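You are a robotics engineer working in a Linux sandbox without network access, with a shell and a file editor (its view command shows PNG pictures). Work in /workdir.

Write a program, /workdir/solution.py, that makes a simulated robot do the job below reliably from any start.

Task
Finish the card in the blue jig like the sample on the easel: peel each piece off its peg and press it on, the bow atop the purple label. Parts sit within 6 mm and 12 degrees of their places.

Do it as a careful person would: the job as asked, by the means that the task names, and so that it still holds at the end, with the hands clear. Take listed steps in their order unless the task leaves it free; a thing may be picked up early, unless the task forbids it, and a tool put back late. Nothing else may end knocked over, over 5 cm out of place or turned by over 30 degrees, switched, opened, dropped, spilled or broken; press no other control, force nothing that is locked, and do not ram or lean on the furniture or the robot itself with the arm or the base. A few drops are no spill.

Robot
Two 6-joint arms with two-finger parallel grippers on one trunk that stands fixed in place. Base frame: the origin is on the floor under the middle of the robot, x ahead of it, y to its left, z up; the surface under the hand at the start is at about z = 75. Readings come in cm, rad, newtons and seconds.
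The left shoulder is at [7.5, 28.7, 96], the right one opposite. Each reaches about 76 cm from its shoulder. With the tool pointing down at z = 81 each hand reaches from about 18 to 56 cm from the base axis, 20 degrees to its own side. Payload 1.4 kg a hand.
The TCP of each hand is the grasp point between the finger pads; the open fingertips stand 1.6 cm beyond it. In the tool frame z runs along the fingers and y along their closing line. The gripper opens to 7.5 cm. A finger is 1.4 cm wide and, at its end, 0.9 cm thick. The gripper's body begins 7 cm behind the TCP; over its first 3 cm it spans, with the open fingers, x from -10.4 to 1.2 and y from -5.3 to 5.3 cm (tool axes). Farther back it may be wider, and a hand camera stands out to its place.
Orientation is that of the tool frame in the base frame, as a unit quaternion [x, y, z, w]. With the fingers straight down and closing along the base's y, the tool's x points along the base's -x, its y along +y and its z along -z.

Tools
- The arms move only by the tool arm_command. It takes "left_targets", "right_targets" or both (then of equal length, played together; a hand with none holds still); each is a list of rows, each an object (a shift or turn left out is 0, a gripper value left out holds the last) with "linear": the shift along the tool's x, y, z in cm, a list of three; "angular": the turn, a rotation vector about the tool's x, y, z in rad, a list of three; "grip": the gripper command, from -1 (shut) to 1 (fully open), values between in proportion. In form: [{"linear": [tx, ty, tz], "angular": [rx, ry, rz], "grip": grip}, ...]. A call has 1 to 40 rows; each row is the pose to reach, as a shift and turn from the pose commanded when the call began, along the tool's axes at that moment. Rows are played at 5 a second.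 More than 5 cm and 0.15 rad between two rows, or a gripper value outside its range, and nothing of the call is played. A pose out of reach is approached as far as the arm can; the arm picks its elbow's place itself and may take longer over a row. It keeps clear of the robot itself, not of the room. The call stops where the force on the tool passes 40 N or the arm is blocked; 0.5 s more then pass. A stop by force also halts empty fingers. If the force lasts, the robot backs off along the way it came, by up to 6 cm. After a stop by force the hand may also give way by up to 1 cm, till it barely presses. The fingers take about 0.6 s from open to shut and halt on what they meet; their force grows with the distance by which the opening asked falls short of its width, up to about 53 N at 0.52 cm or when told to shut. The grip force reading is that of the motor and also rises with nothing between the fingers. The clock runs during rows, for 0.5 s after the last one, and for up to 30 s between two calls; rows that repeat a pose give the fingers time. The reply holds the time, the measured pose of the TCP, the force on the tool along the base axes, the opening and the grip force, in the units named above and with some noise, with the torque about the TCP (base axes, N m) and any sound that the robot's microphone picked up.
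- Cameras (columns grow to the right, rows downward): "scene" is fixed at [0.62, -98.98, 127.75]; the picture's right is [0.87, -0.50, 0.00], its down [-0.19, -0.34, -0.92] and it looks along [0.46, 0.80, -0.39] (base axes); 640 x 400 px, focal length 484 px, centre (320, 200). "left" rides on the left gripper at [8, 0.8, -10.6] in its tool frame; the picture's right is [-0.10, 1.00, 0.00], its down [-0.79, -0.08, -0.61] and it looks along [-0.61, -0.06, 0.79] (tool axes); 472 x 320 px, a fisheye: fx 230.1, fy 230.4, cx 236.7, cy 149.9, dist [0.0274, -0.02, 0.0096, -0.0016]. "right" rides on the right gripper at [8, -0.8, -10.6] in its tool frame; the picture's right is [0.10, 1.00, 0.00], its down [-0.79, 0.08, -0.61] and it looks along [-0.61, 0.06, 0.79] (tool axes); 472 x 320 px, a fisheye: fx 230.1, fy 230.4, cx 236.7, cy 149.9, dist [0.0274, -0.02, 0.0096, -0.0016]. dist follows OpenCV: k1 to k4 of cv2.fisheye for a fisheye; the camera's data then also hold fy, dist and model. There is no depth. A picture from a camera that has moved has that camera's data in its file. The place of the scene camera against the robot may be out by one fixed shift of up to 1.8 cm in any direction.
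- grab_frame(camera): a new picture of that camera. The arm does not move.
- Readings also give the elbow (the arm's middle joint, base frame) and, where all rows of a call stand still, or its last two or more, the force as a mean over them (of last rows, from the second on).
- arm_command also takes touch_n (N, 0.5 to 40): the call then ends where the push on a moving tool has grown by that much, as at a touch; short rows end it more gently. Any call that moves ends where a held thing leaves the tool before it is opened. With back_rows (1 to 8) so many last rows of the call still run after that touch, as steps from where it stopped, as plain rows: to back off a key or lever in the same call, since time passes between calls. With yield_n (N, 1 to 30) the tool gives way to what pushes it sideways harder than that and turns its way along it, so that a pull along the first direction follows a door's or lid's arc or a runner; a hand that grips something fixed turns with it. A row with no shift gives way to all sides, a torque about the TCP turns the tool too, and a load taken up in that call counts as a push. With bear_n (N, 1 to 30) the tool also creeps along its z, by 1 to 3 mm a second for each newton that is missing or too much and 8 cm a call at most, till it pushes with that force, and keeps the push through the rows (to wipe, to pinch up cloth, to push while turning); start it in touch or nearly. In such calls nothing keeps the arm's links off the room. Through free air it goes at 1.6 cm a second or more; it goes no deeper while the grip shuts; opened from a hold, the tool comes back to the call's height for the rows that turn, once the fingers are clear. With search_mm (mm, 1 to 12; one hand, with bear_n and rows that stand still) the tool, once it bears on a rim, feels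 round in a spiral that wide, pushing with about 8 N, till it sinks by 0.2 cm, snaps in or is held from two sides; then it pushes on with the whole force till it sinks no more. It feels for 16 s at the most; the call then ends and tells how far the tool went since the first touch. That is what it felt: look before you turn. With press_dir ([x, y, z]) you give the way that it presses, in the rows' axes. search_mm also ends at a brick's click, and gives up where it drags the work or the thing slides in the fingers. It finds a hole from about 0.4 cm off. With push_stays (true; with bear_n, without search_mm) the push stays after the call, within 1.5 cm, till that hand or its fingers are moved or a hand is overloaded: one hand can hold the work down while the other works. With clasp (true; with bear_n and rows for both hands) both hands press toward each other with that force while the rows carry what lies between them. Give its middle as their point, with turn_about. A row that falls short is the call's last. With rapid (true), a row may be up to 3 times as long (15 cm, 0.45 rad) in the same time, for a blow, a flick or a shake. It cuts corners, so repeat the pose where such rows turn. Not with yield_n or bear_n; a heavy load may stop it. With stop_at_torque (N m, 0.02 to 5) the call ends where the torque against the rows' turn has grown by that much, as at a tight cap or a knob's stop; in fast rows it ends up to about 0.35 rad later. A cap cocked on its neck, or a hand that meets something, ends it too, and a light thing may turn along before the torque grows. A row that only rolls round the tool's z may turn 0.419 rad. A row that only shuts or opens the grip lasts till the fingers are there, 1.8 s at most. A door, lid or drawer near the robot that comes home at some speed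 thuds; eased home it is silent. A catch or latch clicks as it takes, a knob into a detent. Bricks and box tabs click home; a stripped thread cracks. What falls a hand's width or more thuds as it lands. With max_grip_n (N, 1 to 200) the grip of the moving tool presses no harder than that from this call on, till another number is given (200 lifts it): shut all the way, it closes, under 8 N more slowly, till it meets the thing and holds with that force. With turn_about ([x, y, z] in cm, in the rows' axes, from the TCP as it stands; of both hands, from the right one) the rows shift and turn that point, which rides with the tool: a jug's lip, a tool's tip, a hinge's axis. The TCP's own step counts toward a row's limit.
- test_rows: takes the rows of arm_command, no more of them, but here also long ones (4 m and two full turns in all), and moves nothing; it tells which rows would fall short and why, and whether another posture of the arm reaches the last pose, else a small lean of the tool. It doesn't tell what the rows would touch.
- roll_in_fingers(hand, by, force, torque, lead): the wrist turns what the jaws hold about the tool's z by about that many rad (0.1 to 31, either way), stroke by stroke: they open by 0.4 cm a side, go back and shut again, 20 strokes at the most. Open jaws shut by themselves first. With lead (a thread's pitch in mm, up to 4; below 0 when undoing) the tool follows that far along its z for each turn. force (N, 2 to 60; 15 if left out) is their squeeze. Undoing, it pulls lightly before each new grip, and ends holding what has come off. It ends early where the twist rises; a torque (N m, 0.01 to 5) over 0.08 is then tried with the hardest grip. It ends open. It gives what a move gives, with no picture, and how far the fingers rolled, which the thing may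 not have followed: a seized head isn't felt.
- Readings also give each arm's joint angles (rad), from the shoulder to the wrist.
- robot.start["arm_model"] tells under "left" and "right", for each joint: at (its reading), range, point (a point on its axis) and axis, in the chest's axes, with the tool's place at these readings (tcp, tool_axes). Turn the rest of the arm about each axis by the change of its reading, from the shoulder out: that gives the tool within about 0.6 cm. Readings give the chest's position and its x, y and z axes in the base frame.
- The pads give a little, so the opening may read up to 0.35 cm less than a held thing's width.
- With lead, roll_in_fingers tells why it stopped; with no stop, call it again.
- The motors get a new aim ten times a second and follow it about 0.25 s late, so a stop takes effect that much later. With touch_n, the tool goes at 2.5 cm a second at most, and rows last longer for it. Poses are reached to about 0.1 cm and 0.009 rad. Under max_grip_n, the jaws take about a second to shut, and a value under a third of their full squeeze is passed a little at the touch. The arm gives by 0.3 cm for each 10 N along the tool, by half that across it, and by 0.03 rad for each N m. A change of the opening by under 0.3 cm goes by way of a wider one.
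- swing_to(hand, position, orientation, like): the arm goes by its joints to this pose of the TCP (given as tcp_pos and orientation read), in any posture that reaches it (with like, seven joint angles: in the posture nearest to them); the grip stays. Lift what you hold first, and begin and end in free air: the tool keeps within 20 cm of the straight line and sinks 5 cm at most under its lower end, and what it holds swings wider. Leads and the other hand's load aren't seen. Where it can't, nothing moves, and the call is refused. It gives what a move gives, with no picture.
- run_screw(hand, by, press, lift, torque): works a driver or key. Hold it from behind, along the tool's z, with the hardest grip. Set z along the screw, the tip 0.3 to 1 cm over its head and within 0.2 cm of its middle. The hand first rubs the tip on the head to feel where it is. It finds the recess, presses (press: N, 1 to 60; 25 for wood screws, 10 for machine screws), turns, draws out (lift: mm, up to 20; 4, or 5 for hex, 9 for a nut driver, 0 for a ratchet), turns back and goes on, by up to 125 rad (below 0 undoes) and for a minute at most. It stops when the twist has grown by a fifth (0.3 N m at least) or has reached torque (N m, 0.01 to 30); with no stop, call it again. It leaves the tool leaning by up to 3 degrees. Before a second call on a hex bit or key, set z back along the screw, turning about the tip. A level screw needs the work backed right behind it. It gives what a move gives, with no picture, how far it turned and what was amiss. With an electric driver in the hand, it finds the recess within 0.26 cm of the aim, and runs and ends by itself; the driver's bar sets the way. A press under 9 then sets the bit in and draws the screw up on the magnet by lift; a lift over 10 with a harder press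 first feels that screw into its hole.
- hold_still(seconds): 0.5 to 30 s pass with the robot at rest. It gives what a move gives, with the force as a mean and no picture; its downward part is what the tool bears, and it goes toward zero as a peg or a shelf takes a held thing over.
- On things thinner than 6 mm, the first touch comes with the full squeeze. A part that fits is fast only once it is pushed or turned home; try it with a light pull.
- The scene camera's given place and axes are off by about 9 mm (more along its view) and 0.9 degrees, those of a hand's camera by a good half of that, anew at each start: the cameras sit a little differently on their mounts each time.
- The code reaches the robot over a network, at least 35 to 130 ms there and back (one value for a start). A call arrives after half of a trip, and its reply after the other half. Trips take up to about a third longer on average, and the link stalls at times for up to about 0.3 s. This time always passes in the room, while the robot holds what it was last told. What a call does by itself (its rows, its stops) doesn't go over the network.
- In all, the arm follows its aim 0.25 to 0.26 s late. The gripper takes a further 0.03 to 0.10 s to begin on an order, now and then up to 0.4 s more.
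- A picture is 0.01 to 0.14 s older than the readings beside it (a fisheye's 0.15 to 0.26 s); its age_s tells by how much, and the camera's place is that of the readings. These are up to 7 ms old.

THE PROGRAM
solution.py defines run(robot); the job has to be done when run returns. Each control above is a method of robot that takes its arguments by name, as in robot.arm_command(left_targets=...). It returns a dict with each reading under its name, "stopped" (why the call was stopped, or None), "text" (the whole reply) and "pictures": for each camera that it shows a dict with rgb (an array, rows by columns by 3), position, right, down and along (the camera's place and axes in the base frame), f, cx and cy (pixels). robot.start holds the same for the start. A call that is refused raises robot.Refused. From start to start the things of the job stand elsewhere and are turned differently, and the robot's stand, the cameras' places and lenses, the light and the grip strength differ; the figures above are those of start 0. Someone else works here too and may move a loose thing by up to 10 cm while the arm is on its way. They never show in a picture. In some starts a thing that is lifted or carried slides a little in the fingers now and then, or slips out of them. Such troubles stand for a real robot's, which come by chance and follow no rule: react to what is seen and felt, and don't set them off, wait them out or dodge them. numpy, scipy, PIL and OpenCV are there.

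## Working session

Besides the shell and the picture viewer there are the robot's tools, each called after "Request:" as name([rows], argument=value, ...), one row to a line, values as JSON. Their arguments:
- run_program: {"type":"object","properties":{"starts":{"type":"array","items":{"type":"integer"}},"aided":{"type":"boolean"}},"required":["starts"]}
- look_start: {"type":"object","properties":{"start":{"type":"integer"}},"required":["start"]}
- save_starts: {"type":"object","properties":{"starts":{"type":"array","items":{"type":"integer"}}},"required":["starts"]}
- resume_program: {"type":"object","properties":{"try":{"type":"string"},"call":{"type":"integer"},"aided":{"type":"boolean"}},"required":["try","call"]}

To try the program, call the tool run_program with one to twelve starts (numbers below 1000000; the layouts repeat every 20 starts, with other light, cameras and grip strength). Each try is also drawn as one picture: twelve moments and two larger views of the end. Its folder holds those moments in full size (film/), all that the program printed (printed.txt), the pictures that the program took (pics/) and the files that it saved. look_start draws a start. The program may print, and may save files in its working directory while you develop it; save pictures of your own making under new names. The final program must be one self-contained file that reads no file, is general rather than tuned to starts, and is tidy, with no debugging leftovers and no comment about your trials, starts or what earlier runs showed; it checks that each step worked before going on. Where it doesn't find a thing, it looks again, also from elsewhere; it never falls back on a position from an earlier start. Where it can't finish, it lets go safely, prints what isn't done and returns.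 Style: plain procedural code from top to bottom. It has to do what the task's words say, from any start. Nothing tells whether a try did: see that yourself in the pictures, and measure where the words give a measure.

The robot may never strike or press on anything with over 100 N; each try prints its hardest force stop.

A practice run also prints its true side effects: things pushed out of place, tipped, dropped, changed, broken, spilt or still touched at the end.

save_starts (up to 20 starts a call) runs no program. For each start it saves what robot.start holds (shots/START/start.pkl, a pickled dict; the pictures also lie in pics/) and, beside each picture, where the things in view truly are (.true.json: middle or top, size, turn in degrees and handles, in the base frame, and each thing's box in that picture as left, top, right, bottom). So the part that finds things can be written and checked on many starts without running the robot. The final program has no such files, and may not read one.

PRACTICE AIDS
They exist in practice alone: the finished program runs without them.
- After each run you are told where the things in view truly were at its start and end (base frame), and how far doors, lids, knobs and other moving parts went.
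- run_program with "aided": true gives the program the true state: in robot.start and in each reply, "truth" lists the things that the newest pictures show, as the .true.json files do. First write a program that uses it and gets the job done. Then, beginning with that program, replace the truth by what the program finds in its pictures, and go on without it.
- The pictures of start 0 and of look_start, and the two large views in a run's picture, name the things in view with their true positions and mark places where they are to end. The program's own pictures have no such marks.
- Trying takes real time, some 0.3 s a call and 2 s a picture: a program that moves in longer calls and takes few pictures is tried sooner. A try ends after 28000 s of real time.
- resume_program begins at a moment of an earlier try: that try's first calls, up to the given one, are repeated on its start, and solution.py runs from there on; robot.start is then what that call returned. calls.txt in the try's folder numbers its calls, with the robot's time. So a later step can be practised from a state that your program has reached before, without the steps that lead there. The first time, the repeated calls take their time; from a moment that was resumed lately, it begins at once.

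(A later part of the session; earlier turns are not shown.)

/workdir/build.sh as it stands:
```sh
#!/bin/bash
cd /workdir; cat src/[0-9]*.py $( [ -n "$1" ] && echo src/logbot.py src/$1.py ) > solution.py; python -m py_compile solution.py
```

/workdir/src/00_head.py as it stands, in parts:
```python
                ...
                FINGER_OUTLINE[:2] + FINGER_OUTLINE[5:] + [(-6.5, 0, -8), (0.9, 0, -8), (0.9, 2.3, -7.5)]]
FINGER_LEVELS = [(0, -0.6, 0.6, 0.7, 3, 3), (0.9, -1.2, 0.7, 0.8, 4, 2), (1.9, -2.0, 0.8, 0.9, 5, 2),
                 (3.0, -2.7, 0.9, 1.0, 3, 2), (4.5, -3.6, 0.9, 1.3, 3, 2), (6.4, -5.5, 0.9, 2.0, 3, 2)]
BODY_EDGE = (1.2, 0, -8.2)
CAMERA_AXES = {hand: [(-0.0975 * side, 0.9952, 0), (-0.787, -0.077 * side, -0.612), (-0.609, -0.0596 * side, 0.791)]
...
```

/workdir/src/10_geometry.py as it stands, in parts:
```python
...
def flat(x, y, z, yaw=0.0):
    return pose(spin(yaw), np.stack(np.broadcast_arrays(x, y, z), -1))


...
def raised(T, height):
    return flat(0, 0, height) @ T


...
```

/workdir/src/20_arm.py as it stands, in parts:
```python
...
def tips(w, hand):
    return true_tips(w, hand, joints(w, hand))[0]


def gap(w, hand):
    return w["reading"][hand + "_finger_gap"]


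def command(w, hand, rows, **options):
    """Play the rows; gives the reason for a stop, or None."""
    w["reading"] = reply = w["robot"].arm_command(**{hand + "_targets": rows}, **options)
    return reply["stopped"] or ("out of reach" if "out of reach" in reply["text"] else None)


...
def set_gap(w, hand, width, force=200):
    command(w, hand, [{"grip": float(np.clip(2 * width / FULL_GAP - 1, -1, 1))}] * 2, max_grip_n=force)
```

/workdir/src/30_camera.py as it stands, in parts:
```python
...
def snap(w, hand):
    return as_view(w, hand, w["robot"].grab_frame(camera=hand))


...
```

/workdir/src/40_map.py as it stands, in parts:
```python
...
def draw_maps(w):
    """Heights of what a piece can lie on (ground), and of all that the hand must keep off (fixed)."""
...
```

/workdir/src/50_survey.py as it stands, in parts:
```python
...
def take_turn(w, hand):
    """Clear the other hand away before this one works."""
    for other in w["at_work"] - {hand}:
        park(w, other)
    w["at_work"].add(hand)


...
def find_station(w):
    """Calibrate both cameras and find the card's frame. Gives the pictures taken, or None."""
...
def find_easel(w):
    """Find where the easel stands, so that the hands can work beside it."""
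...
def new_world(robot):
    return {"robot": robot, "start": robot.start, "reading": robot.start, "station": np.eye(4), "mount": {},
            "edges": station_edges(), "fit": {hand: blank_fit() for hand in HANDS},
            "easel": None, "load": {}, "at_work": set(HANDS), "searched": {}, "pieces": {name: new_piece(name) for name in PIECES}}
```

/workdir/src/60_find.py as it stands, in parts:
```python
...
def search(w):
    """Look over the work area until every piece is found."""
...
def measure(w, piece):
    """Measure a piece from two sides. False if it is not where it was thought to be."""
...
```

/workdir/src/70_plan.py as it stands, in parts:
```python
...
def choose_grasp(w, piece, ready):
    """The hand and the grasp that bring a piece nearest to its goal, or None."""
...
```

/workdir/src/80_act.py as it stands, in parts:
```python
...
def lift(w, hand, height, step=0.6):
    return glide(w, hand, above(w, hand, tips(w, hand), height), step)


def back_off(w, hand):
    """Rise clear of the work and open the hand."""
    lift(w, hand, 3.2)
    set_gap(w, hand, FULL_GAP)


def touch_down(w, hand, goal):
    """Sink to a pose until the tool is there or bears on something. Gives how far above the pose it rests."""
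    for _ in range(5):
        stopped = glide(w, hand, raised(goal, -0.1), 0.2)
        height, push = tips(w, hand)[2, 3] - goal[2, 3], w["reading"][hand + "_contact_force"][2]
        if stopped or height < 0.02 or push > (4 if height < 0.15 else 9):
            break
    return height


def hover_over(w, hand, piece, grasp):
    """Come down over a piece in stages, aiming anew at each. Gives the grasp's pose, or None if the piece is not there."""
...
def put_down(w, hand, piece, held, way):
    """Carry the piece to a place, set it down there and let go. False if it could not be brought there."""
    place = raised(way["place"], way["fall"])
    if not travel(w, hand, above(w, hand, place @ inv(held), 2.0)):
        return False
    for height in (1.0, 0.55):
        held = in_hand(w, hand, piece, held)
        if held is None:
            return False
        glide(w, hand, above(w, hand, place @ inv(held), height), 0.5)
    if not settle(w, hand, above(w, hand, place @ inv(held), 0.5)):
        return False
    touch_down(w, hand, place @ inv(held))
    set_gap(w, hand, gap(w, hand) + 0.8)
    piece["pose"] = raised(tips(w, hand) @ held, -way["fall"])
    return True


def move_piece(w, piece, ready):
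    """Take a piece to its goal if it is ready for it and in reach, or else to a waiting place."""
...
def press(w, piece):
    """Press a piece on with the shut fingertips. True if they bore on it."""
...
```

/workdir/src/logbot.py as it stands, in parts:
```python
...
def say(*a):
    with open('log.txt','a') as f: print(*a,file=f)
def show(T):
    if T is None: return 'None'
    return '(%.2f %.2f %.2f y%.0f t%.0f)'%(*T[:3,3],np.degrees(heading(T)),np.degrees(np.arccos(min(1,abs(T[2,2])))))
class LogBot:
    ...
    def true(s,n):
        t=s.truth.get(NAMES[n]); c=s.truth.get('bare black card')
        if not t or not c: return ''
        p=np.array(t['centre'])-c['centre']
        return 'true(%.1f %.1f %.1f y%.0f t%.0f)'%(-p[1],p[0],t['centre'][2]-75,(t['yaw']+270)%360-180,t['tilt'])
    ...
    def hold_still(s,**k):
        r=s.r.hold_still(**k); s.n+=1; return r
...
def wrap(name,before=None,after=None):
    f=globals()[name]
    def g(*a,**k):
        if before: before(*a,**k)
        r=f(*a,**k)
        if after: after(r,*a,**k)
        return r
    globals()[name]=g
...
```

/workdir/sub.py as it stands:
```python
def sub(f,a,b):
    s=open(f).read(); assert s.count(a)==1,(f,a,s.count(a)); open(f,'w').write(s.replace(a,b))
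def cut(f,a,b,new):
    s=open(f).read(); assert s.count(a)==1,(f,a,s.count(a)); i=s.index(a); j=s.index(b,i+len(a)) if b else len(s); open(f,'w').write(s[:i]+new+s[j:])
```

```bash
cd /workdir && d=$(ls -d runs/* | tail -1); sed -n '/^MEASURE pumpkin try 1/,/^PUT/p' $d/log.txt | cut -c1-200; sed -n '/^PULL after2/,/^MEAS/p' $d/log.txt | tail -16| cut -c1-200
```

```text
MEASURE pumpkin try 1 True (27.10 0.87 1.00 y106 t0) true(27.1 0.9 0.8 y106 t0) miss 30.03 106 #34
GRASP pumpkin ready True left cost 0.9 final 1 fall 0.00 w 5.8/7.1 lean 0 (27.09 0.86 0.65 y-74 t0)
    #35 l n18 [2.35 0.17 2.06] -> (27.11 0.65 3.86 y-75 t0) F [ 2 -2  0] gap 7.5 0.1  
    #36 l n2 [] max_g=200 -> (27.04 0.66 3.80 y-74 t0) F [ 0 -1 -1] gap 7.08 0.0  
   look #38 l agree 328/164 (27.01 0.64 3.73 y-74 t0) rest [-0.06 -0.05 -0.17 -0.01  0.03 -0.06]
   fit pumpkin (27.11 0.86 1.00 y106 t0) [1.] [0.95]
    #39 l n4 [-0.24 -0.16  1.57] -> (27.05 0.98 2.36 y-74 t0) F [-3  2  1] gap 7.08 0.1  
   look #41 l agree 299/152 (27.03 0.96 2.36 y-74 t0) rest [ 0.   -0.02 -0.06 -0.02  0.04 -0.06]
   fit pumpkin (27.11 0.87 1.00 y106 t0) [1.] [0.95]
    #42 l n3 [ 0.08 -0.07  0.91] -> (27.10 0.90 1.41 y-74 t0) F [-2  1  2] gap 7.08 0.0  
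  hover (27.10 0.87 0.65 y-74 t0) (27.11 0.87 1.00 y106 t0) true(27.1 0.9 0.8 y106 t0)
    #43 l n6 [ 0.01 -0.01  0.86] -> (27.10 0.85 1.23 y-74 t0) F [ 1  0 11] gap 7.07 0.1  
  touch 0.58
    #44 l n7 [ 0.1   0.04 -3.19] -> (27.19 0.87 3.54 y-74 t0) F [ 1  0 -2] gap 7.11 0.0  
    #45 l n2 [] max_g=200 -> (27.14 0.88 3.53 y-74 t0) F [ 0  0 -1] gap 7.5 0.1  
PICK pumpkin FAILED #45
    #46 l n5 [-3.02  0.1  -2.62] -> (26.41 3.92 6.10 y-60 t0) F [ 2 -1  0] gap 7.5 0.0  
   look #48 l agree 392/192 (26.39 3.94 6.15 y-60 t0) rest [ 0.06  0.07  0.05 -0.02  0.06 -0.07]
   fit pumpkin (27.11 0.87 1.00 y106 t0) [1.] [0.95]
    #49 l n20 [ 3.71 -0.74 -0.22] -> (28.75 0.47 6.65 y-165 t15) F [ 5 -4  0] gap 7.5 0.0  
   look #51 l agree 186/83 (28.61 0.54 6.54 y-164 t14) rest [ 0.43 -0.19  0.13  0.05  0.1  -0.1 ]
MEASURE pumpkin try 2 True (27.10 0.87 1.00 y106 t0) true(27.1 0.9 0.8 y106 t0) miss 30.03 106 #51
GRASP pumpkin ready True left cost 2.0 final 1 fall 0.00 w 5.8/7.1 lean 29 (26.98 1.24 0.90 y-74 t30)
    #52 l n19 [ 2.15 -0.09  2.3 ] -> (26.99 1.20 4.03 y-74 t30) F [ 4 -5 -2] gap 7.5 0.1  
    #53 l n2 [] max_g=200 -> (27.09 1.28 4.15 y-74 t30) F [-1  1 -1] gap 7.11 0.0  
   look #55 l agree 307/179 (26.95 1.23 4.11 y-74 t30) rest [-0.16  0.02 -0.04  0.    0.06  0.  ]
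   fit pumpkin (27.11 0.87 1.00 y106 t0) [1.] [0.96]
    #56 l n4 [ 0.81 -0.15  1.49] -> (27.06 1.15 2.39 y-74 t30) F [ 1 -1  2] gap 7.11 0.0  
   look #58 l agree 242/176 (26.98 1.17 2.45 y-74 t30) rest [-0.17 -0.01  0.11  0.02  0.11  0.04]
   fit pumpkin (27.11 0.83 1.00 y106 t0) [1.] [0.96]
    #59 l n3 [ 0.32 -0.06  0.66] -> (27.00 1.31 1.64 y-74 t30) F [0 0 2] gap 7.11 0.1  
  hover (26.99 1.20 0.90 y-74 t30) (27.11 0.83 1.00 y106 t0) true(27.1 0.9 0.8 y106 t0)
    #60 l n6 [ 0.49 -0.01  0.69] -> (26.91 1.25 1.04 y-74 t30) F [ 2 -2  7] gap 7.05 0.1  
  touch 0.14
    #61 l n2 [] max_g=18 -> (27.02 1.40 1.00 y-74 t30) F [-1  1  5] gap 5.78 14.6  
    #62 l n7 [-1.06  0.14 -1.92] -> (26.98 1.21 2.87 y-74 t30) F [ 1 -2 -1] gap 5.78 14.9  
   look #64 l agree 267/174 (27.04 1.16 2.80 y-75 t30) rest [-0.03 -0.01 -0.08 -0.03  0.05 -0.03]
   fit pumpkin (27.16 0.70 2.81 y106 t1) [0.95] [0.95]
  held (0.49 0.07 -0.29 y-180 t30) -> (0.40 0.00 -0.24 y180 t31) gap 5.78 at (27.16 0.70 2.81 y106 t1) true(27.1 0.8 2.6 y106 t1)
PICK pumpkin ok #64
  put to (-2.66 -3.16 1.20 y0 t0) fall 0.00
    #65 l n32 [-1.75 29.3   2.77] -> (-2.24 -3.14 3.00 y-180 t31) F [-1 -1  0] gap 5.78 15.1  
   look #67 l agree 278/198 (-1.91 -2.80 3.04 y179 t31) rest [ 0.28 -0.54 -0.23  0.21 -0.24  0.07]
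   fit pumpkin (-2.37 -2.80 3.04 y-1 t1) [0.95] [0.96]
  held (0.40 0.00 -0.24 y180 t31) -> (0.39 0.00 -0.24 y-180 t31) gap 5.78 at (-2.37 -2.80 3.04 y-1 t1) true(-2.3 -2.8 2.8 y0 t1)
    #68 l n3 [ 0.67 -0.38  0.57] -> (-2.17 -3.14 2.38 y-180 t31) F [ 1 -2  0] gap 5.78 15.5  
   look #70 l agree 274/192 (-2.16 -3.20 2.36 y-179 t31) rest [ 0.28 -0.26 -0.25  0.12 -0.19  0.05]
   fit pumpkin (-2.60 -3.20 2.35 y-0 t0) [0.95] [0.95]
  held (0.39 0.00 -0.24 y-180 t31) -> (0.38 -0.00 -0.22 y-179 t31) gap 5.78 at (-2.60 -3.20 2.35 y-0 t0) true(-2.6 -3.2 2.1 y0 t1)
    #71 l n3 [0.38 0.03 0.48] -> (-2.21 -3.15 1.70 y-179 t31) F [ 0 -1  1] gap 5.78 15.2  
    #72 l n4 [ 0.32 -0.    0.5 ] -> (-2.21 -3.18 1.20 y-179 t31) F [ 0 -1  3] gap 5.78 14.8  
  touch -0.00
    #73 l n2 [] max_g=200 -> (-2.20 -3.26 1.16 y-179 t31) F [-1 -1  4] gap 6.59 0.1  
PUT pumpkin ok (-2.64 -3.27 1.15 y-0 t0) #73
TRUE true(-2.5 -3.2 1.7 y0 t0) [36.5, 26.0, 75.7] [0.5, -0.1, -1.7] 5.75 (-2.63 -3.21 1.56 y1 t0)
    #180 l n3 [ 0.    0.01 -0.25] -> (-2.63 -3.25 1.75 y1 t0) F [ 1  0 -2] gap 5.75 51.7  
    #181 l n3 [ 0.    0.01 -0.25] -> (-2.63 -3.24 2.04 y1 t0) F [ 0  0 -1] gap 5.75 51.1  
TRUE true(-2.5 -3.2 2.2 y0 t0) [36.5, 26.0, 75.7] [0.4, -0.4, -1.4] 5.75 (-2.63 -3.24 2.04 y1 t0)
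    #183 l n8 [-0.03  0.02  1.35] -> (-2.67 -3.37 0.90 y1 t0) F [0 0 2] gap 5.75 51.6  
    #184 l n3 [ 0.01 -0.07  0.2 ] -> (-2.66 -3.34 0.76 y1 t0) F [-3  0  7] gap 5.75 50.9  
  touch -0.04
    #185 l n2 [] max_g=200 -> (-2.61 -2.84 0.78 y1 t1) F [0 0 7] gap 6.53 0.0  
    #186 l n7 [ 0.05  0.07 -3.2 ] -> (-2.68 -3.18 3.79 y1 t0) F [ 2  0 -2] gap 6.53 0.0  
    #187 l n2 [] max_g=200 -> (-2.73 -3.25 3.76 y1 t0) F [ 3  0 -1] gap 7.42 0.2  
    #188 l n5 [-2.99 -0.64 -2.59] -> (-5.60 -2.42 6.24 y0 t0) F [ 0  0 -2] gap 7.42 0.0  
   look #190 l agree 221/95 (-5.52 -2.35 6.24 y-0 t0) rest [-0.09 -0.15 -0.03  0.07 -0.1   0.06]
   fit pumpkin (-2.53 -2.83 1.20 y-0 t0) [1.] [0.95]
    #191 l n19 [ 3.79 -1.26 -0.57] -> (-1.27 -1.32 7.01 y-105 t15) F [ 1  0 -2] gap 7.42 0.0  
   look #193 l agree 365/220 (-1.29 -1.34 7.01 y-105 t15) rest [-0.17 -0.13  0.01 -0.02  0.02  0.01]
MEASURE pumpkin try 3 True (-2.55 -2.84 1.20 y-0 t0) true(-2.5 -2.8 1.0 y0 t0) miss 0.33 0 #193
```

```bash
cd /workdir && cat > /tmp/p.py <<'E'
from sub import *
cut('src/00_head.py','FINGER_LEVELS =','BODY_EDGE','''# A finger's sections: height above the tip, back, front, thickness, and the number of points along and across.
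FINGER_LEVELS = [(0, -0.65, 0.65, 0.8, 3, 3), (0.6, -1.3, 0.7, 0.9, 4, 2), (1.2, -2.1, 0.8, 0.9, 5, 2),
                 (1.9, -2.7, 0.8, 0.9, 6, 2), (3.0, -3.4, 0.9, 1.0, 4, 2), (4.5, -4.2, 0.9, 1.3, 3, 2),
                 (6.4, -6.0, 0.9, 2.0, 3, 2)]
''')
sub('src/80_act.py','''    touch_down(w, hand, place @ inv(held))
''','''    touch_down(w, hand, raised(place @ inv(held), 0.12))
    for _ in range(3):
        if bearing(w, hand) > 2.5:
            lift(w, hand, 0.1)
''')
sub('src/80_act.py','w["reading"][hand + "_contact_force"][2]','bearing(w, hand)')
sub('src/20_arm.py','def command(','''def bearing(w, hand):
    """The upward force on the tool."""
    return w["reading"][hand + "_contact_force"][2]


def command(''')
E
PYTHONPATH=. python /tmp/p.py && cat > src/bond.py <<'E'
def pull(w,p,tag,grip=18,n=4,also='moon'):
    hand='left'; take_turn(w,hand)
    g=choose_grasp(w,p,True)
    if g is None: return
    hand=g['hand']; goal=hover_over(w,hand,p,g)
    touch_down(w,hand,raised(goal,0.15)); set_gap(w,hand,g['width']+0.4); set_gap(w,hand,0,grip); w['reading']=w['robot'].hold_still(seconds=2)
    say('PULL',tag,p['name'],grip,gap(w,hand),w['reading'][hand+'_gripper_force'])
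    for k in range(n):
        lift(w,hand,0.25,0.15)
        if k%2: snap(w,hand); say('TRUE',w['robot'].true(p['name']),w['robot'].true(also),w['robot'].truth['bare black card']['centre'],w['reading'][hand+'_contact_force'],gap(w,hand),show(tips(w,hand)))
    if gap(w,hand)>1: touch_down(w,hand,raised(goal,0.3))
    set_gap(w,hand,gap(w,hand)+0.8); back_off(w,hand); measure(w,p)
def run(robot):
    global PRESS_N
    w=new_world(robot); find_station(w); draw_maps(w); find_easel(w); search(w)
    P=w['pieces']; moon,label=P['moon'],P['label']
    measure(w,moon); move_piece(w,moon,True); measure(w,moon)
    measure(w,label); move_piece(w,label,True); measure(w,label)
    pull(w,label,'unpressed',2)
    press(w,label); pull(w,label,'15N',2)
    PRESS_N=30
    press(w,label); press(w,label); pull(w,label,'30N',2)
    press(w,label); pull(w,label,'30N',18)
E
./build.sh bond
```

```text
(no output)
```

Request:
run_program(starts=[2], aided=true)

```text
start 2: the program ran to its end; ended at 464 s after 264 calls; force stops 0; side effects: none; picture: runs/024_start2/film.png
truly, at the start (base frame, cm): moon sticker middle [44.8, 19.1, 76.0], turned -88.0 degrees; round label sticker middle [27.9, -3.0, 75.7], turned -57.0 degrees; pumpkin sticker middle [37.4, -1.1, 75.8], turned 16.0 degrees; bat sticker middle [30.5, 16.1, 75.7], turned -144.0 degrees; banner sticker middle [28.0, -9.6, 75.2], turned -170.0 degrees; ribbon bow middle [29.7, 10.5, 76.0], turned 22.0 degrees; bare black card middle [36.5, 26.0, 75.7], turned -90.0 degrees; glue stick cap middle [55.0, 24.5, 82.8], turned 90.0 degrees; sample easel middle [42.4, 41.5, 82.5], turned -91.0 degrees; glue stick middle [55.0, 24.5, 79.0], turned 90.0 degrees; punch lever middle [62.8,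 6.5, 80.4], turned to -0.0 degrees (shut 0.0, open 17.0); circle punch middle [63.0, 6.5, 77.3], turned 90.0 degrees; purple card strip middle [67.0, 15.5, 75.0], turned 93.0 degrees
truly, at the end (base frame, cm): moon sticker middle [39.6, 25.8, 76.0], turned -22.0 degrees; round label sticker middle [39.1, 25.4, 76.4], turned -90.0 degrees; pumpkin sticker middle [37.4, -1.1, 75.8], turned 16.0 degrees; bat sticker middle [30.5, 16.1, 75.7], turned -144.0 degrees; banner sticker middle [28.0, -9.6, 75.2], turned -170.0 degrees; ribbon bow middle [29.7, 10.5, 76.0], turned 22.0 degrees; bare black card middle [36.5, 26.0, 75.7], turned -90.0 degrees; glue stick cap middle [55.0, 24.5, 82.8], turned 90.0 degrees; glue stick middle [55.0, 24.5, 79.0], turned 90.0 degrees; sample easel middle [42.4, 41.5, 82.5], turned -91.0 degrees; circle punch middle [63.0, 6.5, 77.3], turned 90.0 degrees; punch lever middle [62.8, 6.5, 80.4], turned to -0.0 degrees (shut 0.0, open 17.0); purple card strip middle [67.0, 15.5, 75.0], turned 93.0 degrees; tablet power key middle [63.0, -8.7, 75.8], slid to -0.0 (shut 0.0, open 0.2); button dish middle [75.5, 4.0, 76.2], turned 90.0 degrees; tablet middle [66.5, -22.4, 75.8], turned 90.0 degrees
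truly, parts that move: punch lever turns from 0 (shut) to 17 (open) degrees: -0 at the start, -0 to -0 on the way, -0 at the end; press crank turns from 0 (shut) to 1440 (open) degrees: 0 at the start, 0 to 0 on the way, 0 at the end; steel roller turns from -10 (shut) to 1100 (open) degrees: 0 at the start, 0 to 0 on the way, 0 at the end; tablet power key slides from 0 (shut) to 2 (open) mm: -0 at the start, -0 to -0 on the way, -0 at the end
```

```bash
cd /workdir && d=$(ls -d runs/* | tail -1); grep '^[A-Z]\|bear_' $d/log.txt | cut -c1-190; grep -i 'sound\|click\|heard' $d/log.txt | head
```

```text
STATION (36.51 26.14 74.60 y-90 t0) [461, 348, 427, 454, 533, 389]
EASEL (-15.25 6.00 0.00 y-2 t0) true(-15.5 5.9 7.5 y-1 t0)
SEARCH ['pumpkin', 'banner', 'bat', 'moon', 'label', 'bow']
MEASURE moon try 0 True (6.89 8.29 1.15 y-0 t2) true(6.9 8.3 1.0 y2 t0) miss 8.44 2 #34
GRASP moon ready True left cost 0.3 final 1 fall 0.03 w 5.9/7.2 lean 0 (6.88 8.28 0.73 y-165 t1)
PICK moon ok #48
PUT moon ok (0.25 3.21 1.19 y80 t0) #58
MEASURE moon try 0 True (0.17 3.19 1.20 y1 t0) true(0.2 3.2 1.0 y68 t0) miss 0.01 0 #66
MEASURE label try 0 True (28.99 -8.63 0.81 y33 t16) true(29.0 -8.6 0.7 y33 t15) miss 30.69 37 #72
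GRASP label ready True left cost 1.1 final 1 fall 0.18 w 3.6/4.9 lean 0 (29.00 -8.52 0.41 y-116 t6)
PICK label ok #85
PUT label ok (0.61 2.90 1.68 y0 t0) #95
MEASURE label try 0 True (0.34 2.88 1.60 y0 t0) true(0.4 2.9 1.4 y0 t0) miss 0.23 0 #103
GRASP label ready True left cost 0.6 final 1 fall 0.00 w 3.6/4.9 lean 0 (0.34 2.88 1.25 y-90 t0)
PULL unpressed label 2 3.52 5.3
TRUE true(0.4 2.9 1.9 y0 t0) true(0.2 3.1 1.0 y68 t0) [36.5, 26.0, 75.7] [-0.1, 1.3, -1.1] 3.52 (0.43 2.96 1.76 y-91 t0)
TRUE true(0.4 2.8 2.4 y0 t0) true(0.2 3.1 1.0 y68 t0) [36.5, 26.0, 75.7] [1.1, 0.0, -2.4] 3.52 (0.34 2.84 2.21 y-91 t0)
MEASURE label try 0 True (0.31 2.79 1.65 y1 t0) true(0.4 2.8 1.4 y1 t0) miss 0.28 1 #133
    #141 l n20 [] bear_=15 -> (0.37 2.65 1.41 y-90 t0) F [ 3  0 17] gap 0.08 0.1  
PRESS label True #143
GRASP label ready True left cost 0.2 final 1 fall 0.05 w 3.6/4.9 lean 0 (0.31 2.79 1.21 y-89 t0)
PULL 15N label 2 3.51 6.2
TRUE true(0.5 2.8 1.9 y0 t0) true(0.3 3.2 1.0 y68 t0) [36.5, 26.0, 75.7] [-1.3, -0.3, -0.5] 3.51 (0.33 2.81 1.83 y-90 t0)
TRUE true(0.4 2.7 2.3 y0 t0) true(0.3 3.2 1.0 y68 t0) [36.5, 26.0, 75.7] [0.6, 0.3, -1.9] 3.51 (0.33 2.70 2.31 y-90 t0)
MEASURE label try 0 True (0.44 2.68 1.61 y2 t0) true(0.5 2.7 1.4 y0 t0) miss 0.25 2 #173
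    #181 l n20 [] bear_=30 -> (0.39 2.13 0.85 y-90 t1) F [ 2  0 28] gap 0.02 8.8  
PRESS label True #183
    #191 l n20 [] bear_=30 -> (0.37 2.18 0.80 y-90 t1) F [ 2  0 28] gap 0.02 0.1  
PRESS label True #193
GRASP label ready True left cost 0.1 final 1 fall 0.01 w 3.6/4.9 lean 0 (0.44 2.68 1.21 y-88 t0)
PULL 30N label 2 3.51 5.8
TRUE true(0.5 2.7 1.7 y0 t0) true(0.3 3.2 1.0 y68 t0) [36.5, 26.0, 75.7] [2.7, -0.3, -1.4] 3.51 (0.40 2.70 1.58 y-89 t0)
TRUE true(0.5 2.6 2.3 y0 t0) true(0.3 3.2 1.0 y68 t0) [36.5, 26.0, 75.7] [2.1, -0.9, -0.2] 3.51 (0.39 2.58 2.13 y-89 t0)
MEASURE label try 0 True (0.52 2.62 1.61 y1 t0) true(0.6 2.6 1.4 y0 t0) miss 0.28 1 #222
    #230 l n20 [] bear_=30 -> (0.46 2.11 0.84 y-90 t1) F [ 2  0 28] gap 0.01 0.1  
PRESS label True #232
GRASP label ready True left cost 0.4 final 1 fall 0.01 w 3.6/4.9 lean 0 (0.52 2.62 1.24 y-89 t0)
PULL 30N label 18 3.46 15.3
TRUE true(0.6 2.6 1.7 y0 t0) true(0.3 3.2 1.2 y68 t0) [36.6, 26.0, 75.9] [2.3, -0.4, -0.9] 3.46 (0.51 2.63 1.63 y-87 t0)
TRUE true(0.6 2.7 2.2 y0 t0) true(0.2 3.2 1.8 y68 t0) [36.5, 26.0, 76.5] [0.1, 0.9, -1.8] 3.46 (0.50 2.54 2.19 y-87 t0)
MEASURE label try 0 True (0.48 2.60 1.64 y-0 t0) true(0.6 2.6 1.4 y0 t0) miss 0.31 0 #264
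```

```bash
cd /workdir && cat > /tmp/p.py <<'E'
from sub import *
cut('src/bond.py',"    measure(w,moon); move",None,'''    measure(w,moon); move_piece(w,moon,False); measure(w,moon)
    label['goal']=flat(*moon['pose'][:3,3]+[0,0,0.4])
    measure(w,label); move_piece(w,label,True); measure(w,label)
    for PRESS_N in (3,7,11,15,20,25,30,30):
        press(w,label); pull(w,label,'%dN'%PRESS_N,12,2); measure(w,moon); label['goal']=flat(*moon['pose'][:3,3]+[0,0,0.4])
        if w.get('up'): break
''')
sub('src/bond.py',"    if gap(w,hand)>1:","    w['up']=w['robot'].truth['moon sticker']['centre'][2]-75>w['pieces']['moon']['pose'][2,3]-0.08\n    if gap(w,hand)>1:")
E
PYTHONPATH=. python /tmp/p.py; ./build.sh bond
```

```text
(no output)
```

Request:
run_program(starts=[2], aided=true)

```text
start 2: the program ran to its end; ended at 775 s after 421 calls; force stops 0; side effects: none; picture: runs/025_start2/film.png
truly, at the start (base frame, cm): moon sticker middle [44.8, 19.1, 76.0], turned -88.0 degrees; round label sticker middle [27.9, -3.0, 75.7], turned -57.0 degrees; pumpkin sticker middle [37.4, -1.1, 75.8], turned 16.0 degrees; bat sticker middle [30.5, 16.1, 75.7], turned -144.0 degrees; banner sticker middle [28.0, -9.6, 75.2], turned -170.0 degrees; ribbon bow middle [29.7, 10.5, 76.0], turned 22.0 degrees; bare black card middle [36.5, 26.0, 75.7], turned -90.0 degrees; glue stick cap middle [55.0, 24.5, 82.8], turned 90.0 degrees; sample easel middle [42.4, 41.5, 82.5], turned -91.0 degrees; glue stick middle [55.0, 24.5, 79.0], turned 90.0 degrees; punch lever middle [62.8, 6.5, 80.4], turned to -0.0 degrees (shut 0.0, open 17.0); circle punch middle [63.0, 6.5, 77.3], turned 90.0 degrees; purple card strip middle [67.0, 15.5, 75.0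], turned 93.0 degrees
truly, at the end (base frame, cm): moon sticker middle [36.5, 6.9, 75.8], turned -67.0 degrees; round label sticker middle [36.6, 7.2, 76.2], turned -91.0 degrees; pumpkin sticker middle [37.4, -1.1, 75.8], turned 16.0 degrees; bat sticker middle [30.5, 16.1, 75.7], turned -144.0 degrees; banner sticker middle [28.0, -9.6, 75.2], turned -170.0 degrees; ribbon bow middle [29.7, 10.5, 76.0], turned 22.0 degrees; bare black card middle [36.5, 26.0, 75.7], turned -90.0 degrees; glue stick cap middle [55.0, 24.5, 82.8], turned 90.0 degrees; glue stick middle [55.0, 24.5, 79.0], turned 90.0 degrees; circle punch middle [63.0, 6.5, 77.3], turned 90.0 degrees; punch lever middle [62.8, 6.5, 80.4], turned to -0.0 degrees (shut 0.0, open 17.0); purple card strip middle [67.0, 15.5, 75.0], turned 93.0 degrees; sample easel middle [42.4, 41.5, 82.5], turned -91.0 degrees; button dish middle [75.5, 4.0, 76.2], turned 90.0 degrees; burnisher middle [73.0, -7.1, 75.2], turned 90.0 degrees; tablet middle [66.5, -22.4, 75.8], turned 90.0 degrees
truly, parts that move: punch lever turns from 0 (shut) to 17 (open) degrees: -0 at the start, -0 to -0 on the way, -0 at the end; press crank turns from 0 (shut) to 1440 (open) degrees: 0 at the start, 0 to 0 on the way, 0 at the end; steel roller turns from -10 (shut) to 1100 (open) degrees: 0 at the start, 0 to 0 on the way, 0 at the end; tablet power key slides from 0 (shut) to 2 (open) mm: -0 at the start, -0 to -0 on the way, -0 at the end
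```

```bash
cd /workdir && d=$(ls -d runs/* | tail -1); grep '^[A-Z]\|bear_' $d/log.txt | cut -c1-190; grep -i 'sound\|click\|heard' $d/log.txt | head
```

```text
STATION (36.56 26.18 74.63 y-91 t0) [460, 347, 425, 450, 531, 389]
EASEL (-15.25 6.00 0.00 y-2 t0) true(-15.5 5.9 7.5 y-1 t0)
SEARCH ['pumpkin', 'banner', 'bat', 'moon', 'label', 'bow']
MEASURE moon try 0 True (6.89 8.29 1.15 y0 t2) true(6.9 8.3 1.0 y2 t0) miss 8.44 2 #34
GRASP moon ready False left cost 4.4 final 0 fall 0.03 w 5.9/7.2 lean 0 (6.88 8.28 0.73 y-165 t1)
PICK moon ok #47
PUT moon ok (19.04 -0.03 1.07 y30 t0) #57
MEASURE moon try 0 True (19.05 0.05 1.00 y2 t0) true(19.1 0.0 0.8 y23 t0) miss 19.16 0 #65
MEASURE label try 0 True (28.99 -8.62 0.79 y33 t17) true(29.0 -8.6 0.7 y33 t15) miss 13.20 38 #71
GRASP label ready True left cost 1.1 final 1 fall 0.18 w 3.6/4.9 lean 0 (28.99 -8.51 0.39 y-115 t7)
PICK label ok #86
PUT label ok (19.10 0.21 1.46 y0 t0) #95
MEASURE label try 0 True (19.17 0.21 1.40 y1 t0) true(19.2 0.2 1.2 y0 t0) miss 0.20 1 #103
    #111 l n20 [] bear_=3 -> (19.27 0.30 1.43 y-120 t0) F [-1  1  6] gap 0.0 16.4  
PRESS label True #113
GRASP label ready True None
MEASURE moon try 0 True (19.07 0.03 1.03 y0 t0) true(19.1 0.0 0.8 y23 t0) miss 19.17 0 #119
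    #129 l n20 [] bear_=7 -> (19.08 -0.03 1.34 y-120 t0) F [ 0  0 10] gap 0.0 0.0  
PRESS label True #131
GRASP label ready True left cost 0.1 final 1 fall 0.02 w 3.6/4.9 lean 0 (19.14 0.21 1.04 y-114 t0)
PULL 7N label 12 3.48 13.7
TRUE true(19.2 0.3 1.6 y0 t0) true(19.1 0.0 0.8 y23 t0) [36.5, 26.0, 75.7] [-0.8, 0.0, -2.1] 3.48 (19.09 0.23 1.52 y-112 t0)
MEASURE label try 0 True (18.98 0.32 1.44 y1 t0) true(19.0 0.3 1.2 y0 t0) miss 0.30 1 #160
MEASURE moon try 0 True (19.08 0.04 1.06 y-0 t1) true(19.1 0.0 0.8 y23 t0) miss 19.18 1 #166
    #174 l n20 [] bear_=11 -> (18.91 0.31 1.34 y-120 t0) F [ 1 -1 13] gap 0.0 11.5  
PRESS label True #176
GRASP label ready True left cost 0.3 final 1 fall 0.06 w 3.6/4.9 lean 0 (19.00 0.32 1.12 y-122 t0)
PULL 11N label 12 3.43 12.5
TRUE true(19.0 0.3 1.5 y0 t0) true(19.1 0.0 0.8 y23 t0) [36.5, 26.0, 75.7] [-0.2, -1.0, -2.1] 3.43 (18.86 0.30 1.55 y-123 t0)
MEASURE label try 0 True (18.97 0.22 1.52 y-0 t0) true(19.0 0.2 1.2 y0 t0) miss 0.23 0 #203
MEASURE moon try 0 True (19.08 0.05 1.07 y-1 t1) true(19.1 0.0 0.8 y23 t0) miss 19.18 1 #209
    #217 l n20 [] bear_=15 -> (19.06 0.21 1.25 y-120 t0) F [ 0  0 16] gap 0.0 0.0  
PRESS label True #219
GRASP label ready True left cost 0.3 final 1 fall 0.06 w 3.6/4.9 lean 0 (19.00 0.23 1.13 y-118 t0)
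PULL 15N label 12 3.45 12.8
TRUE true(19.0 0.1 1.4 y0 t0) true(19.1 0.0 0.8 y23 t0) [36.5, 26.0, 75.7] [1.1, -1.1, -1.8] 3.45 (18.84 0.11 1.32 y-116 t0)
MEASURE label try 0 True (18.86 0.11 1.53 y2 t0) true(18.9 0.1 1.2 y0 t0) miss 0.24 2 #245
MEASURE moon try 0 True (19.07 0.05 1.07 y-0 t1) true(19.1 0.0 0.8 y23 t0) miss 19.17 1 #251
    #259 l n20 [] bear_=20 -> (18.94 0.05 1.26 y-120 t0) F [ 2 -1 20] gap 0.0 14.9  
PRESS label True #261
GRASP label ready True left cost 0.3 final 1 fall 0.07 w 3.6/4.9 lean 0 (18.90 0.12 1.14 y-120 t0)
PULL 20N label 12 3.45 13.1
TRUE true(18.9 0.0 1.5 y0 t0) true(19.1 0.0 0.8 y23 t0) [36.5, 26.0, 75.7] [0.9, -0.6, -2.0] 3.45 (18.86 -0.08 1.29 y-122 t0)
MEASURE label try 0 True (18.88 0.23 1.54 y-1 t0) true(18.9 0.2 1.2 y-1 t0) miss 0.27 1 #288
MEASURE moon try 0 True (19.07 0.05 1.07 y1 t1) true(19.1 0.0 0.8 y23 t0) miss 19.17 1 #294
    #302 l n20 [] bear_=25 -> (18.79 0.05 1.10 y-120 t1) F [ 0  0 24] gap 0.01 16.8  
PRESS label True #304
GRASP label ready True left cost 0.3 final 1 fall 0.07 w 3.6/4.9 lean 0 (18.92 0.23 1.13 y-121 t0)
PULL 25N label 12 3.47 12.8
TRUE true(18.9 0.2 1.5 y-1 t0) true(19.1 0.0 0.8 y23 t0) [36.5, 26.0, 75.7] [1.6, -0.6, -1.6] 3.47 (18.85 0.13 1.44 y-123 t0)
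MEASURE label try 0 True (18.88 0.24 1.53 y0 t0) true(18.9 0.2 1.2 y-1 t0) miss 0.27 0 #332
MEASURE moon try 0 True (19.07 0.05 1.06 y0 t1) true(19.1 0.0 0.8 y23 t0) miss 19.17 1 #338
    #346 l n20 [] bear_=30 -> (18.56 -0.21 0.67 y-120 t1) F [ 1 -1 27] gap 0.0 0.0  
PRESS label True #348
GRASP label ready True left cost 0.3 final 1 fall 0.06 w 3.6/4.9 lean 0 (18.93 0.25 1.13 y-120 t0)
PULL 30N label 12 3.47 13.1
TRUE true(18.9 0.2 1.6 y-1 t0) true(19.1 0.0 0.8 y23 t0) [36.5, 26.0, 75.7] [0.8, -0.8, -1.9] 3.47 (18.80 0.27 1.70 y-118 t0)
MEASURE label try 0 True (18.73 0.06 1.53 y-0 t0) true(18.8 0.1 1.2 y-1 t0) miss 0.35 0 #374
MEASURE moon try 0 True (19.07 0.05 1.06 y-0 t1) true(19.1 0.0 0.8 y23 t0) miss 19.17 1 #380
    #388 l n20 [] bear_=30 -> (18.41 -0.30 0.69 y-120 t1) F [ 1 -1 27] gap 0.0 35.3  
PRESS label True #390
GRASP label ready True left cost 0.2 final 1 fall 0.06 w 3.6/4.9 lean 0 (18.77 0.07 1.12 y-118 t0)
PULL 30N label 12 3.48 12.1
TRUE true(18.8 0.1 1.5 y-1 t0) true(19.1 0.0 0.8 y23 t0) [36.5, 26.0, 75.7] [3.0, -2.1, -0.8] 3.48 (18.66 0.03 1.46 y-118 t0)
MEASURE label try 0 True (18.73 0.06 1.52 y1 t0) true(18.8 0.1 1.2 y-1 t0) miss 0.35 1 #415
MEASURE moon try 0 True (19.07 0.05 1.06 y0 t1) true(19.1 0.0 0.8 y23 t0) miss 19.17 1 #421
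```

```bash
cd /workdir && cat > /tmp/p.py <<'E'
from sub import *
cut('src/bond.py',"    measure(w,moon); move",None,'''    def shift(ready):
        label['pose']=None; measure(w,moon); label['pose']=None; move_piece(w,moon,ready); measure(w,moon); label['pose']=raised(moon['pose'],0.4); measure(w,label)
    measure(w,moon); move_piece(w,moon,True); measure(w,moon); measure(w,label)
    for PRESS_N in (8,15,30,30):
        move_piece(w,label,True); measure(w,label)
        press(w,label); shift(False); say('CARD',w['robot'].truth['bare black card']['centre'])
        pull(w,label,'%dN'%PRESS_N,12,4)
        if w.get('up'): break
        shift(True)
wrap('in_hand',None,lambda r,w,*a:say('CARD',w['robot'].truth['bare black card']['centre']))
''')
E
PYTHONPATH=. python /tmp/p.py; ./build.sh bond
```

```text
(no output)
```

Request:
run_program(starts=[2], aided=true)

```text
start 2: the program crashed; ended at 100 s after 51 calls; force stops 0; side effects: none; picture: runs/026_start2/film.png
truly, at the start (base frame, cm): moon sticker middle [44.8, 19.1, 76.0], turned -88.0 degrees; round label sticker middle [27.9, -3.0, 75.7], turned -57.0 degrees; pumpkin sticker middle [37.4, -1.1, 75.8], turned 16.0 degrees; bat sticker middle [30.5, 16.1, 75.7], turned -144.0 degrees; banner sticker middle [28.0, -9.6, 75.2], turned -170.0 degrees; ribbon bow middle [29.7, 10.5, 76.0], turned 22.0 degrees; bare black card middle [36.5, 26.0, 75.7], turned -90.0 degrees; glue stick cap middle [55.0, 24.5, 82.8], turned 90.0 degrees; sample easel middle [42.4, 41.5, 82.5], turned -91.0 degrees; glue stick middle [55.0, 24.5, 79.0], turned 90.0 degrees; punch lever middle [62.8, 6.5, 80.4], turned to -0.0 degrees (shut 0.0, open 17.0); circle punch middle [63.0, 6.5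, 77.3], turned 90.0 degrees; purple card strip middle [67.0, 15.5, 75.0], turned 93.0 degrees
truly, at the end (base frame, cm): moon sticker middle [43.2, 20.8, 76.0], turned -66.0 degrees; round label sticker middle [27.9, -3.0, 75.7], turned -57.0 degrees; pumpkin sticker middle [37.4, -1.1, 75.8], turned 16.0 degrees; bat sticker middle [30.5, 16.1, 75.7], turned -144.0 degrees; banner sticker middle [28.0, -9.6, 75.2], turned -170.0 degrees; ribbon bow middle [29.7, 10.5, 76.0], turned 22.0 degrees; bare black card middle [36.5, 26.0, 75.7], turned -90.0 degrees; glue stick cap middle [55.0, 24.5, 82.8], turned 90.0 degrees; glue stick middle [55.0, 24.5, 79.0], turned 90.0 degrees; sample easel middle [42.4, 41.5, 82.5], turned -91.0 degrees; circle punch middle [63.0, 6.5, 77.3], turned 90.0 degrees; purple card strip middle [67.0, 15.5, 75.0], turned 93.0 degrees; punch lever middle [62.8, 6.5, 80.4], turned to -0.0 degrees (shut 0.0, open 17.0); craft button middle [76.5, 12.5, 75.1], turned 90.0 degrees; craft button middle [78.2, 10.5, 75.1], turned 90.0 degrees; craft button middle [79.5, 13.2, 75.1], turned 90.0 degrees
truly, parts that move: punch lever turns from 0 (shut) to 17 (open) degrees: -0 at the start, -0 to -0 on the way, -0 at the end; press crank turns from 0 (shut) to 1440 (open) degrees: 0 at the start, 0 to 0 on the way, 0 at the end; steel roller turns from -10 (shut) to 1100 (open) degrees: 0 at the start, 0 to 0 on the way, 0 at the end; tablet power key slides from 0 (shut) to 2 (open) mm: -0 at the start, -0 to -0 on the way, -0 at the end
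Traceback (most recent call last):
  File "solution.py", line 1427, in run
    measure(w,moon); move_piece(w,moon,True); measure(w,moon); measure(w,label)
                                              ~~~~~~~^^^^^^^^
  File "solution.py", line 1368, in g
    r=f(*a,**k)
  File "solution.py", line 1000, in measure
    point, views = piece["pose"][:3, 3], []
                   ~~~~~~~~~~~~~^^^^^^^
TypeError: 'NoneType' object is not subscriptable
```

```bash
cd /workdir && d=$(ls -d runs/* | tail -1); grep '^[A-Z]\|bear_' $d/log.txt | uniq | cut -c1-190; grep -i 'sound\|click\|heard' $d/log.txt | head
```

```text
STATION (36.52 26.15 74.60 y-90 t0) [460, 349, 425, 453, 529, 388]
EASEL (-15.25 5.75 0.00 y-1 t0) true(-15.5 5.9 7.5 y-1 t0)
SEARCH ['pumpkin', 'banner', 'bat', 'moon', 'label', 'bow']
MEASURE moon try 0 True (6.89 8.29 1.15 y0 t2) true(6.9 8.3 1.0 y2 t0) miss 8.44 2 #34
GRASP moon ready True left cost 0.3 final 1 fall 0.03 w 5.9/7.2 lean 0 (6.89 8.28 0.73 y-165 t1)
CARD [36.5, 26.0, 75.7]
PICK moon ok #47
CARD [36.5, 26.0, 75.7]
PUT moon FAILED None #49
```

```bash
cd /workdir && d=$(ls -d runs/* | tail -1); sed -n '/^GRASP moon/,$p' $d/log.txt | cut -c1-420
```

```text
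GRASP moon ready True left cost 0.3 final 1 fall 0.03 w 5.9/7.2 lean 0 (6.89 8.28 0.73 y-165 t1)
    #35 l n5 [1.88 0.7  2.  ] -> (7.04 8.32 4.15 y-165 t2) F [-4  2  0] gap 7.5 0.1  
    #36 l n2 [] max_g=200 -> (7.00 8.33 4.09 y-165 t2) F [-2  1  1] gap 7.2 0.1  
   look #38 l agree 261/129 (7.13 8.37 4.12 y-165 t1) rest [ 0.17 -0.11  0.01  0.04 -0.05  0.02]
   fit moon (6.89 8.28 1.15 y1 t2) [1.] [0.97]
    #39 l n5 [0.26 0.02 1.88] -> (6.83 8.28 2.18 y-164 t1) F [-1  0  1] gap 7.2 0.1  
   look #41 l agree 235/118 (6.90 8.26 2.16 y-164 t1) rest [ 0.1  -0.11 -0.08  0.01 -0.09  0.  ]
   fit moon (6.88 8.25 1.15 y2 t2) [1.] [0.95]
    #42 l n3 [0.03 0.01 0.63] -> (6.79 8.25 1.49 y-163 t1) F [-1  0  1] gap 7.2 0.0  
  hover (6.88 8.24 0.73 y-163 t1) (6.88 8.25 1.15 y2 t2) true(6.9 8.3 1.0 y2 t0)
    #43 l n6 [-0.09  0.01  0.85] -> (6.78 8.23 0.70 y-163 t1) F [-1  0  1] gap 7.2 0.0  
  touch -0.02
    #44 l n2 [] max_g=18 -> (6.83 8.28 0.61 y-163 t1) F [-1  0  0] gap 5.73 14.7  
    #45 l n7 [ 0.01 -0.09 -2.19] -> (6.89 8.32 2.63 y-163 t2) F [ 2  0 -2] gap 5.73 14.6  
   look #47 l agree 257/129 (6.87 8.34 2.57 y-163 t2) rest [ 0.12 -0.07  0.03  0.02 -0.05 -0.05]
   fit moon (6.92 8.33 3.11 y9 t2) [0.79] [0.85]
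  held (-0.04 -0.05 -0.54 y-165 t1) -> (-0.04 -0.04 -0.54 y-172 t1) gap 5.73 at (6.92 8.33 3.11 y9 t2) true(7.0 8.4 3.0 y3 t0)
CARD [36.5, 26.0, 75.7]
PICK moon ok #47
  put to (0.16 3.19 1.20 y80 t0) fall 0.18
    #48 l n14 [ 7.88 -4.08 -0.02] -> (4.65 6.44 2.76 y-139 t1) F [-6  3  1] gap 4.55 0.1 stopped in row 7 (left hand): the held t ['stopped in row 7 (left hand): the held thing left the tool; the commanded pose is now the measured one']
    #49 l n10 [ 5.78 -0.3   0.03] -> (0.05 3.29 2.82 y-92 t1) F [0 0 0] gap 0.08 0.1  
  held (-0.04 -0.04 -0.54 y-172 t1) -> None gap 0.08 at None true(5.2 6.7 1.0 y24 t0)
CARD [36.5, 26.0, 75.7]
PUT moon FAILED None #49
    #50 l n7 [ 0.02 -0.03 -3.18] -> (0.04 3.17 5.91 y-92 t1) F [ 0  0 -2] gap 0.08 0.1  
    #51 l n2 [] max_g=200 -> (0.08 3.26 6.00 y-92 t1) F [ 0  0 -1] gap 7.48 0.1  
```

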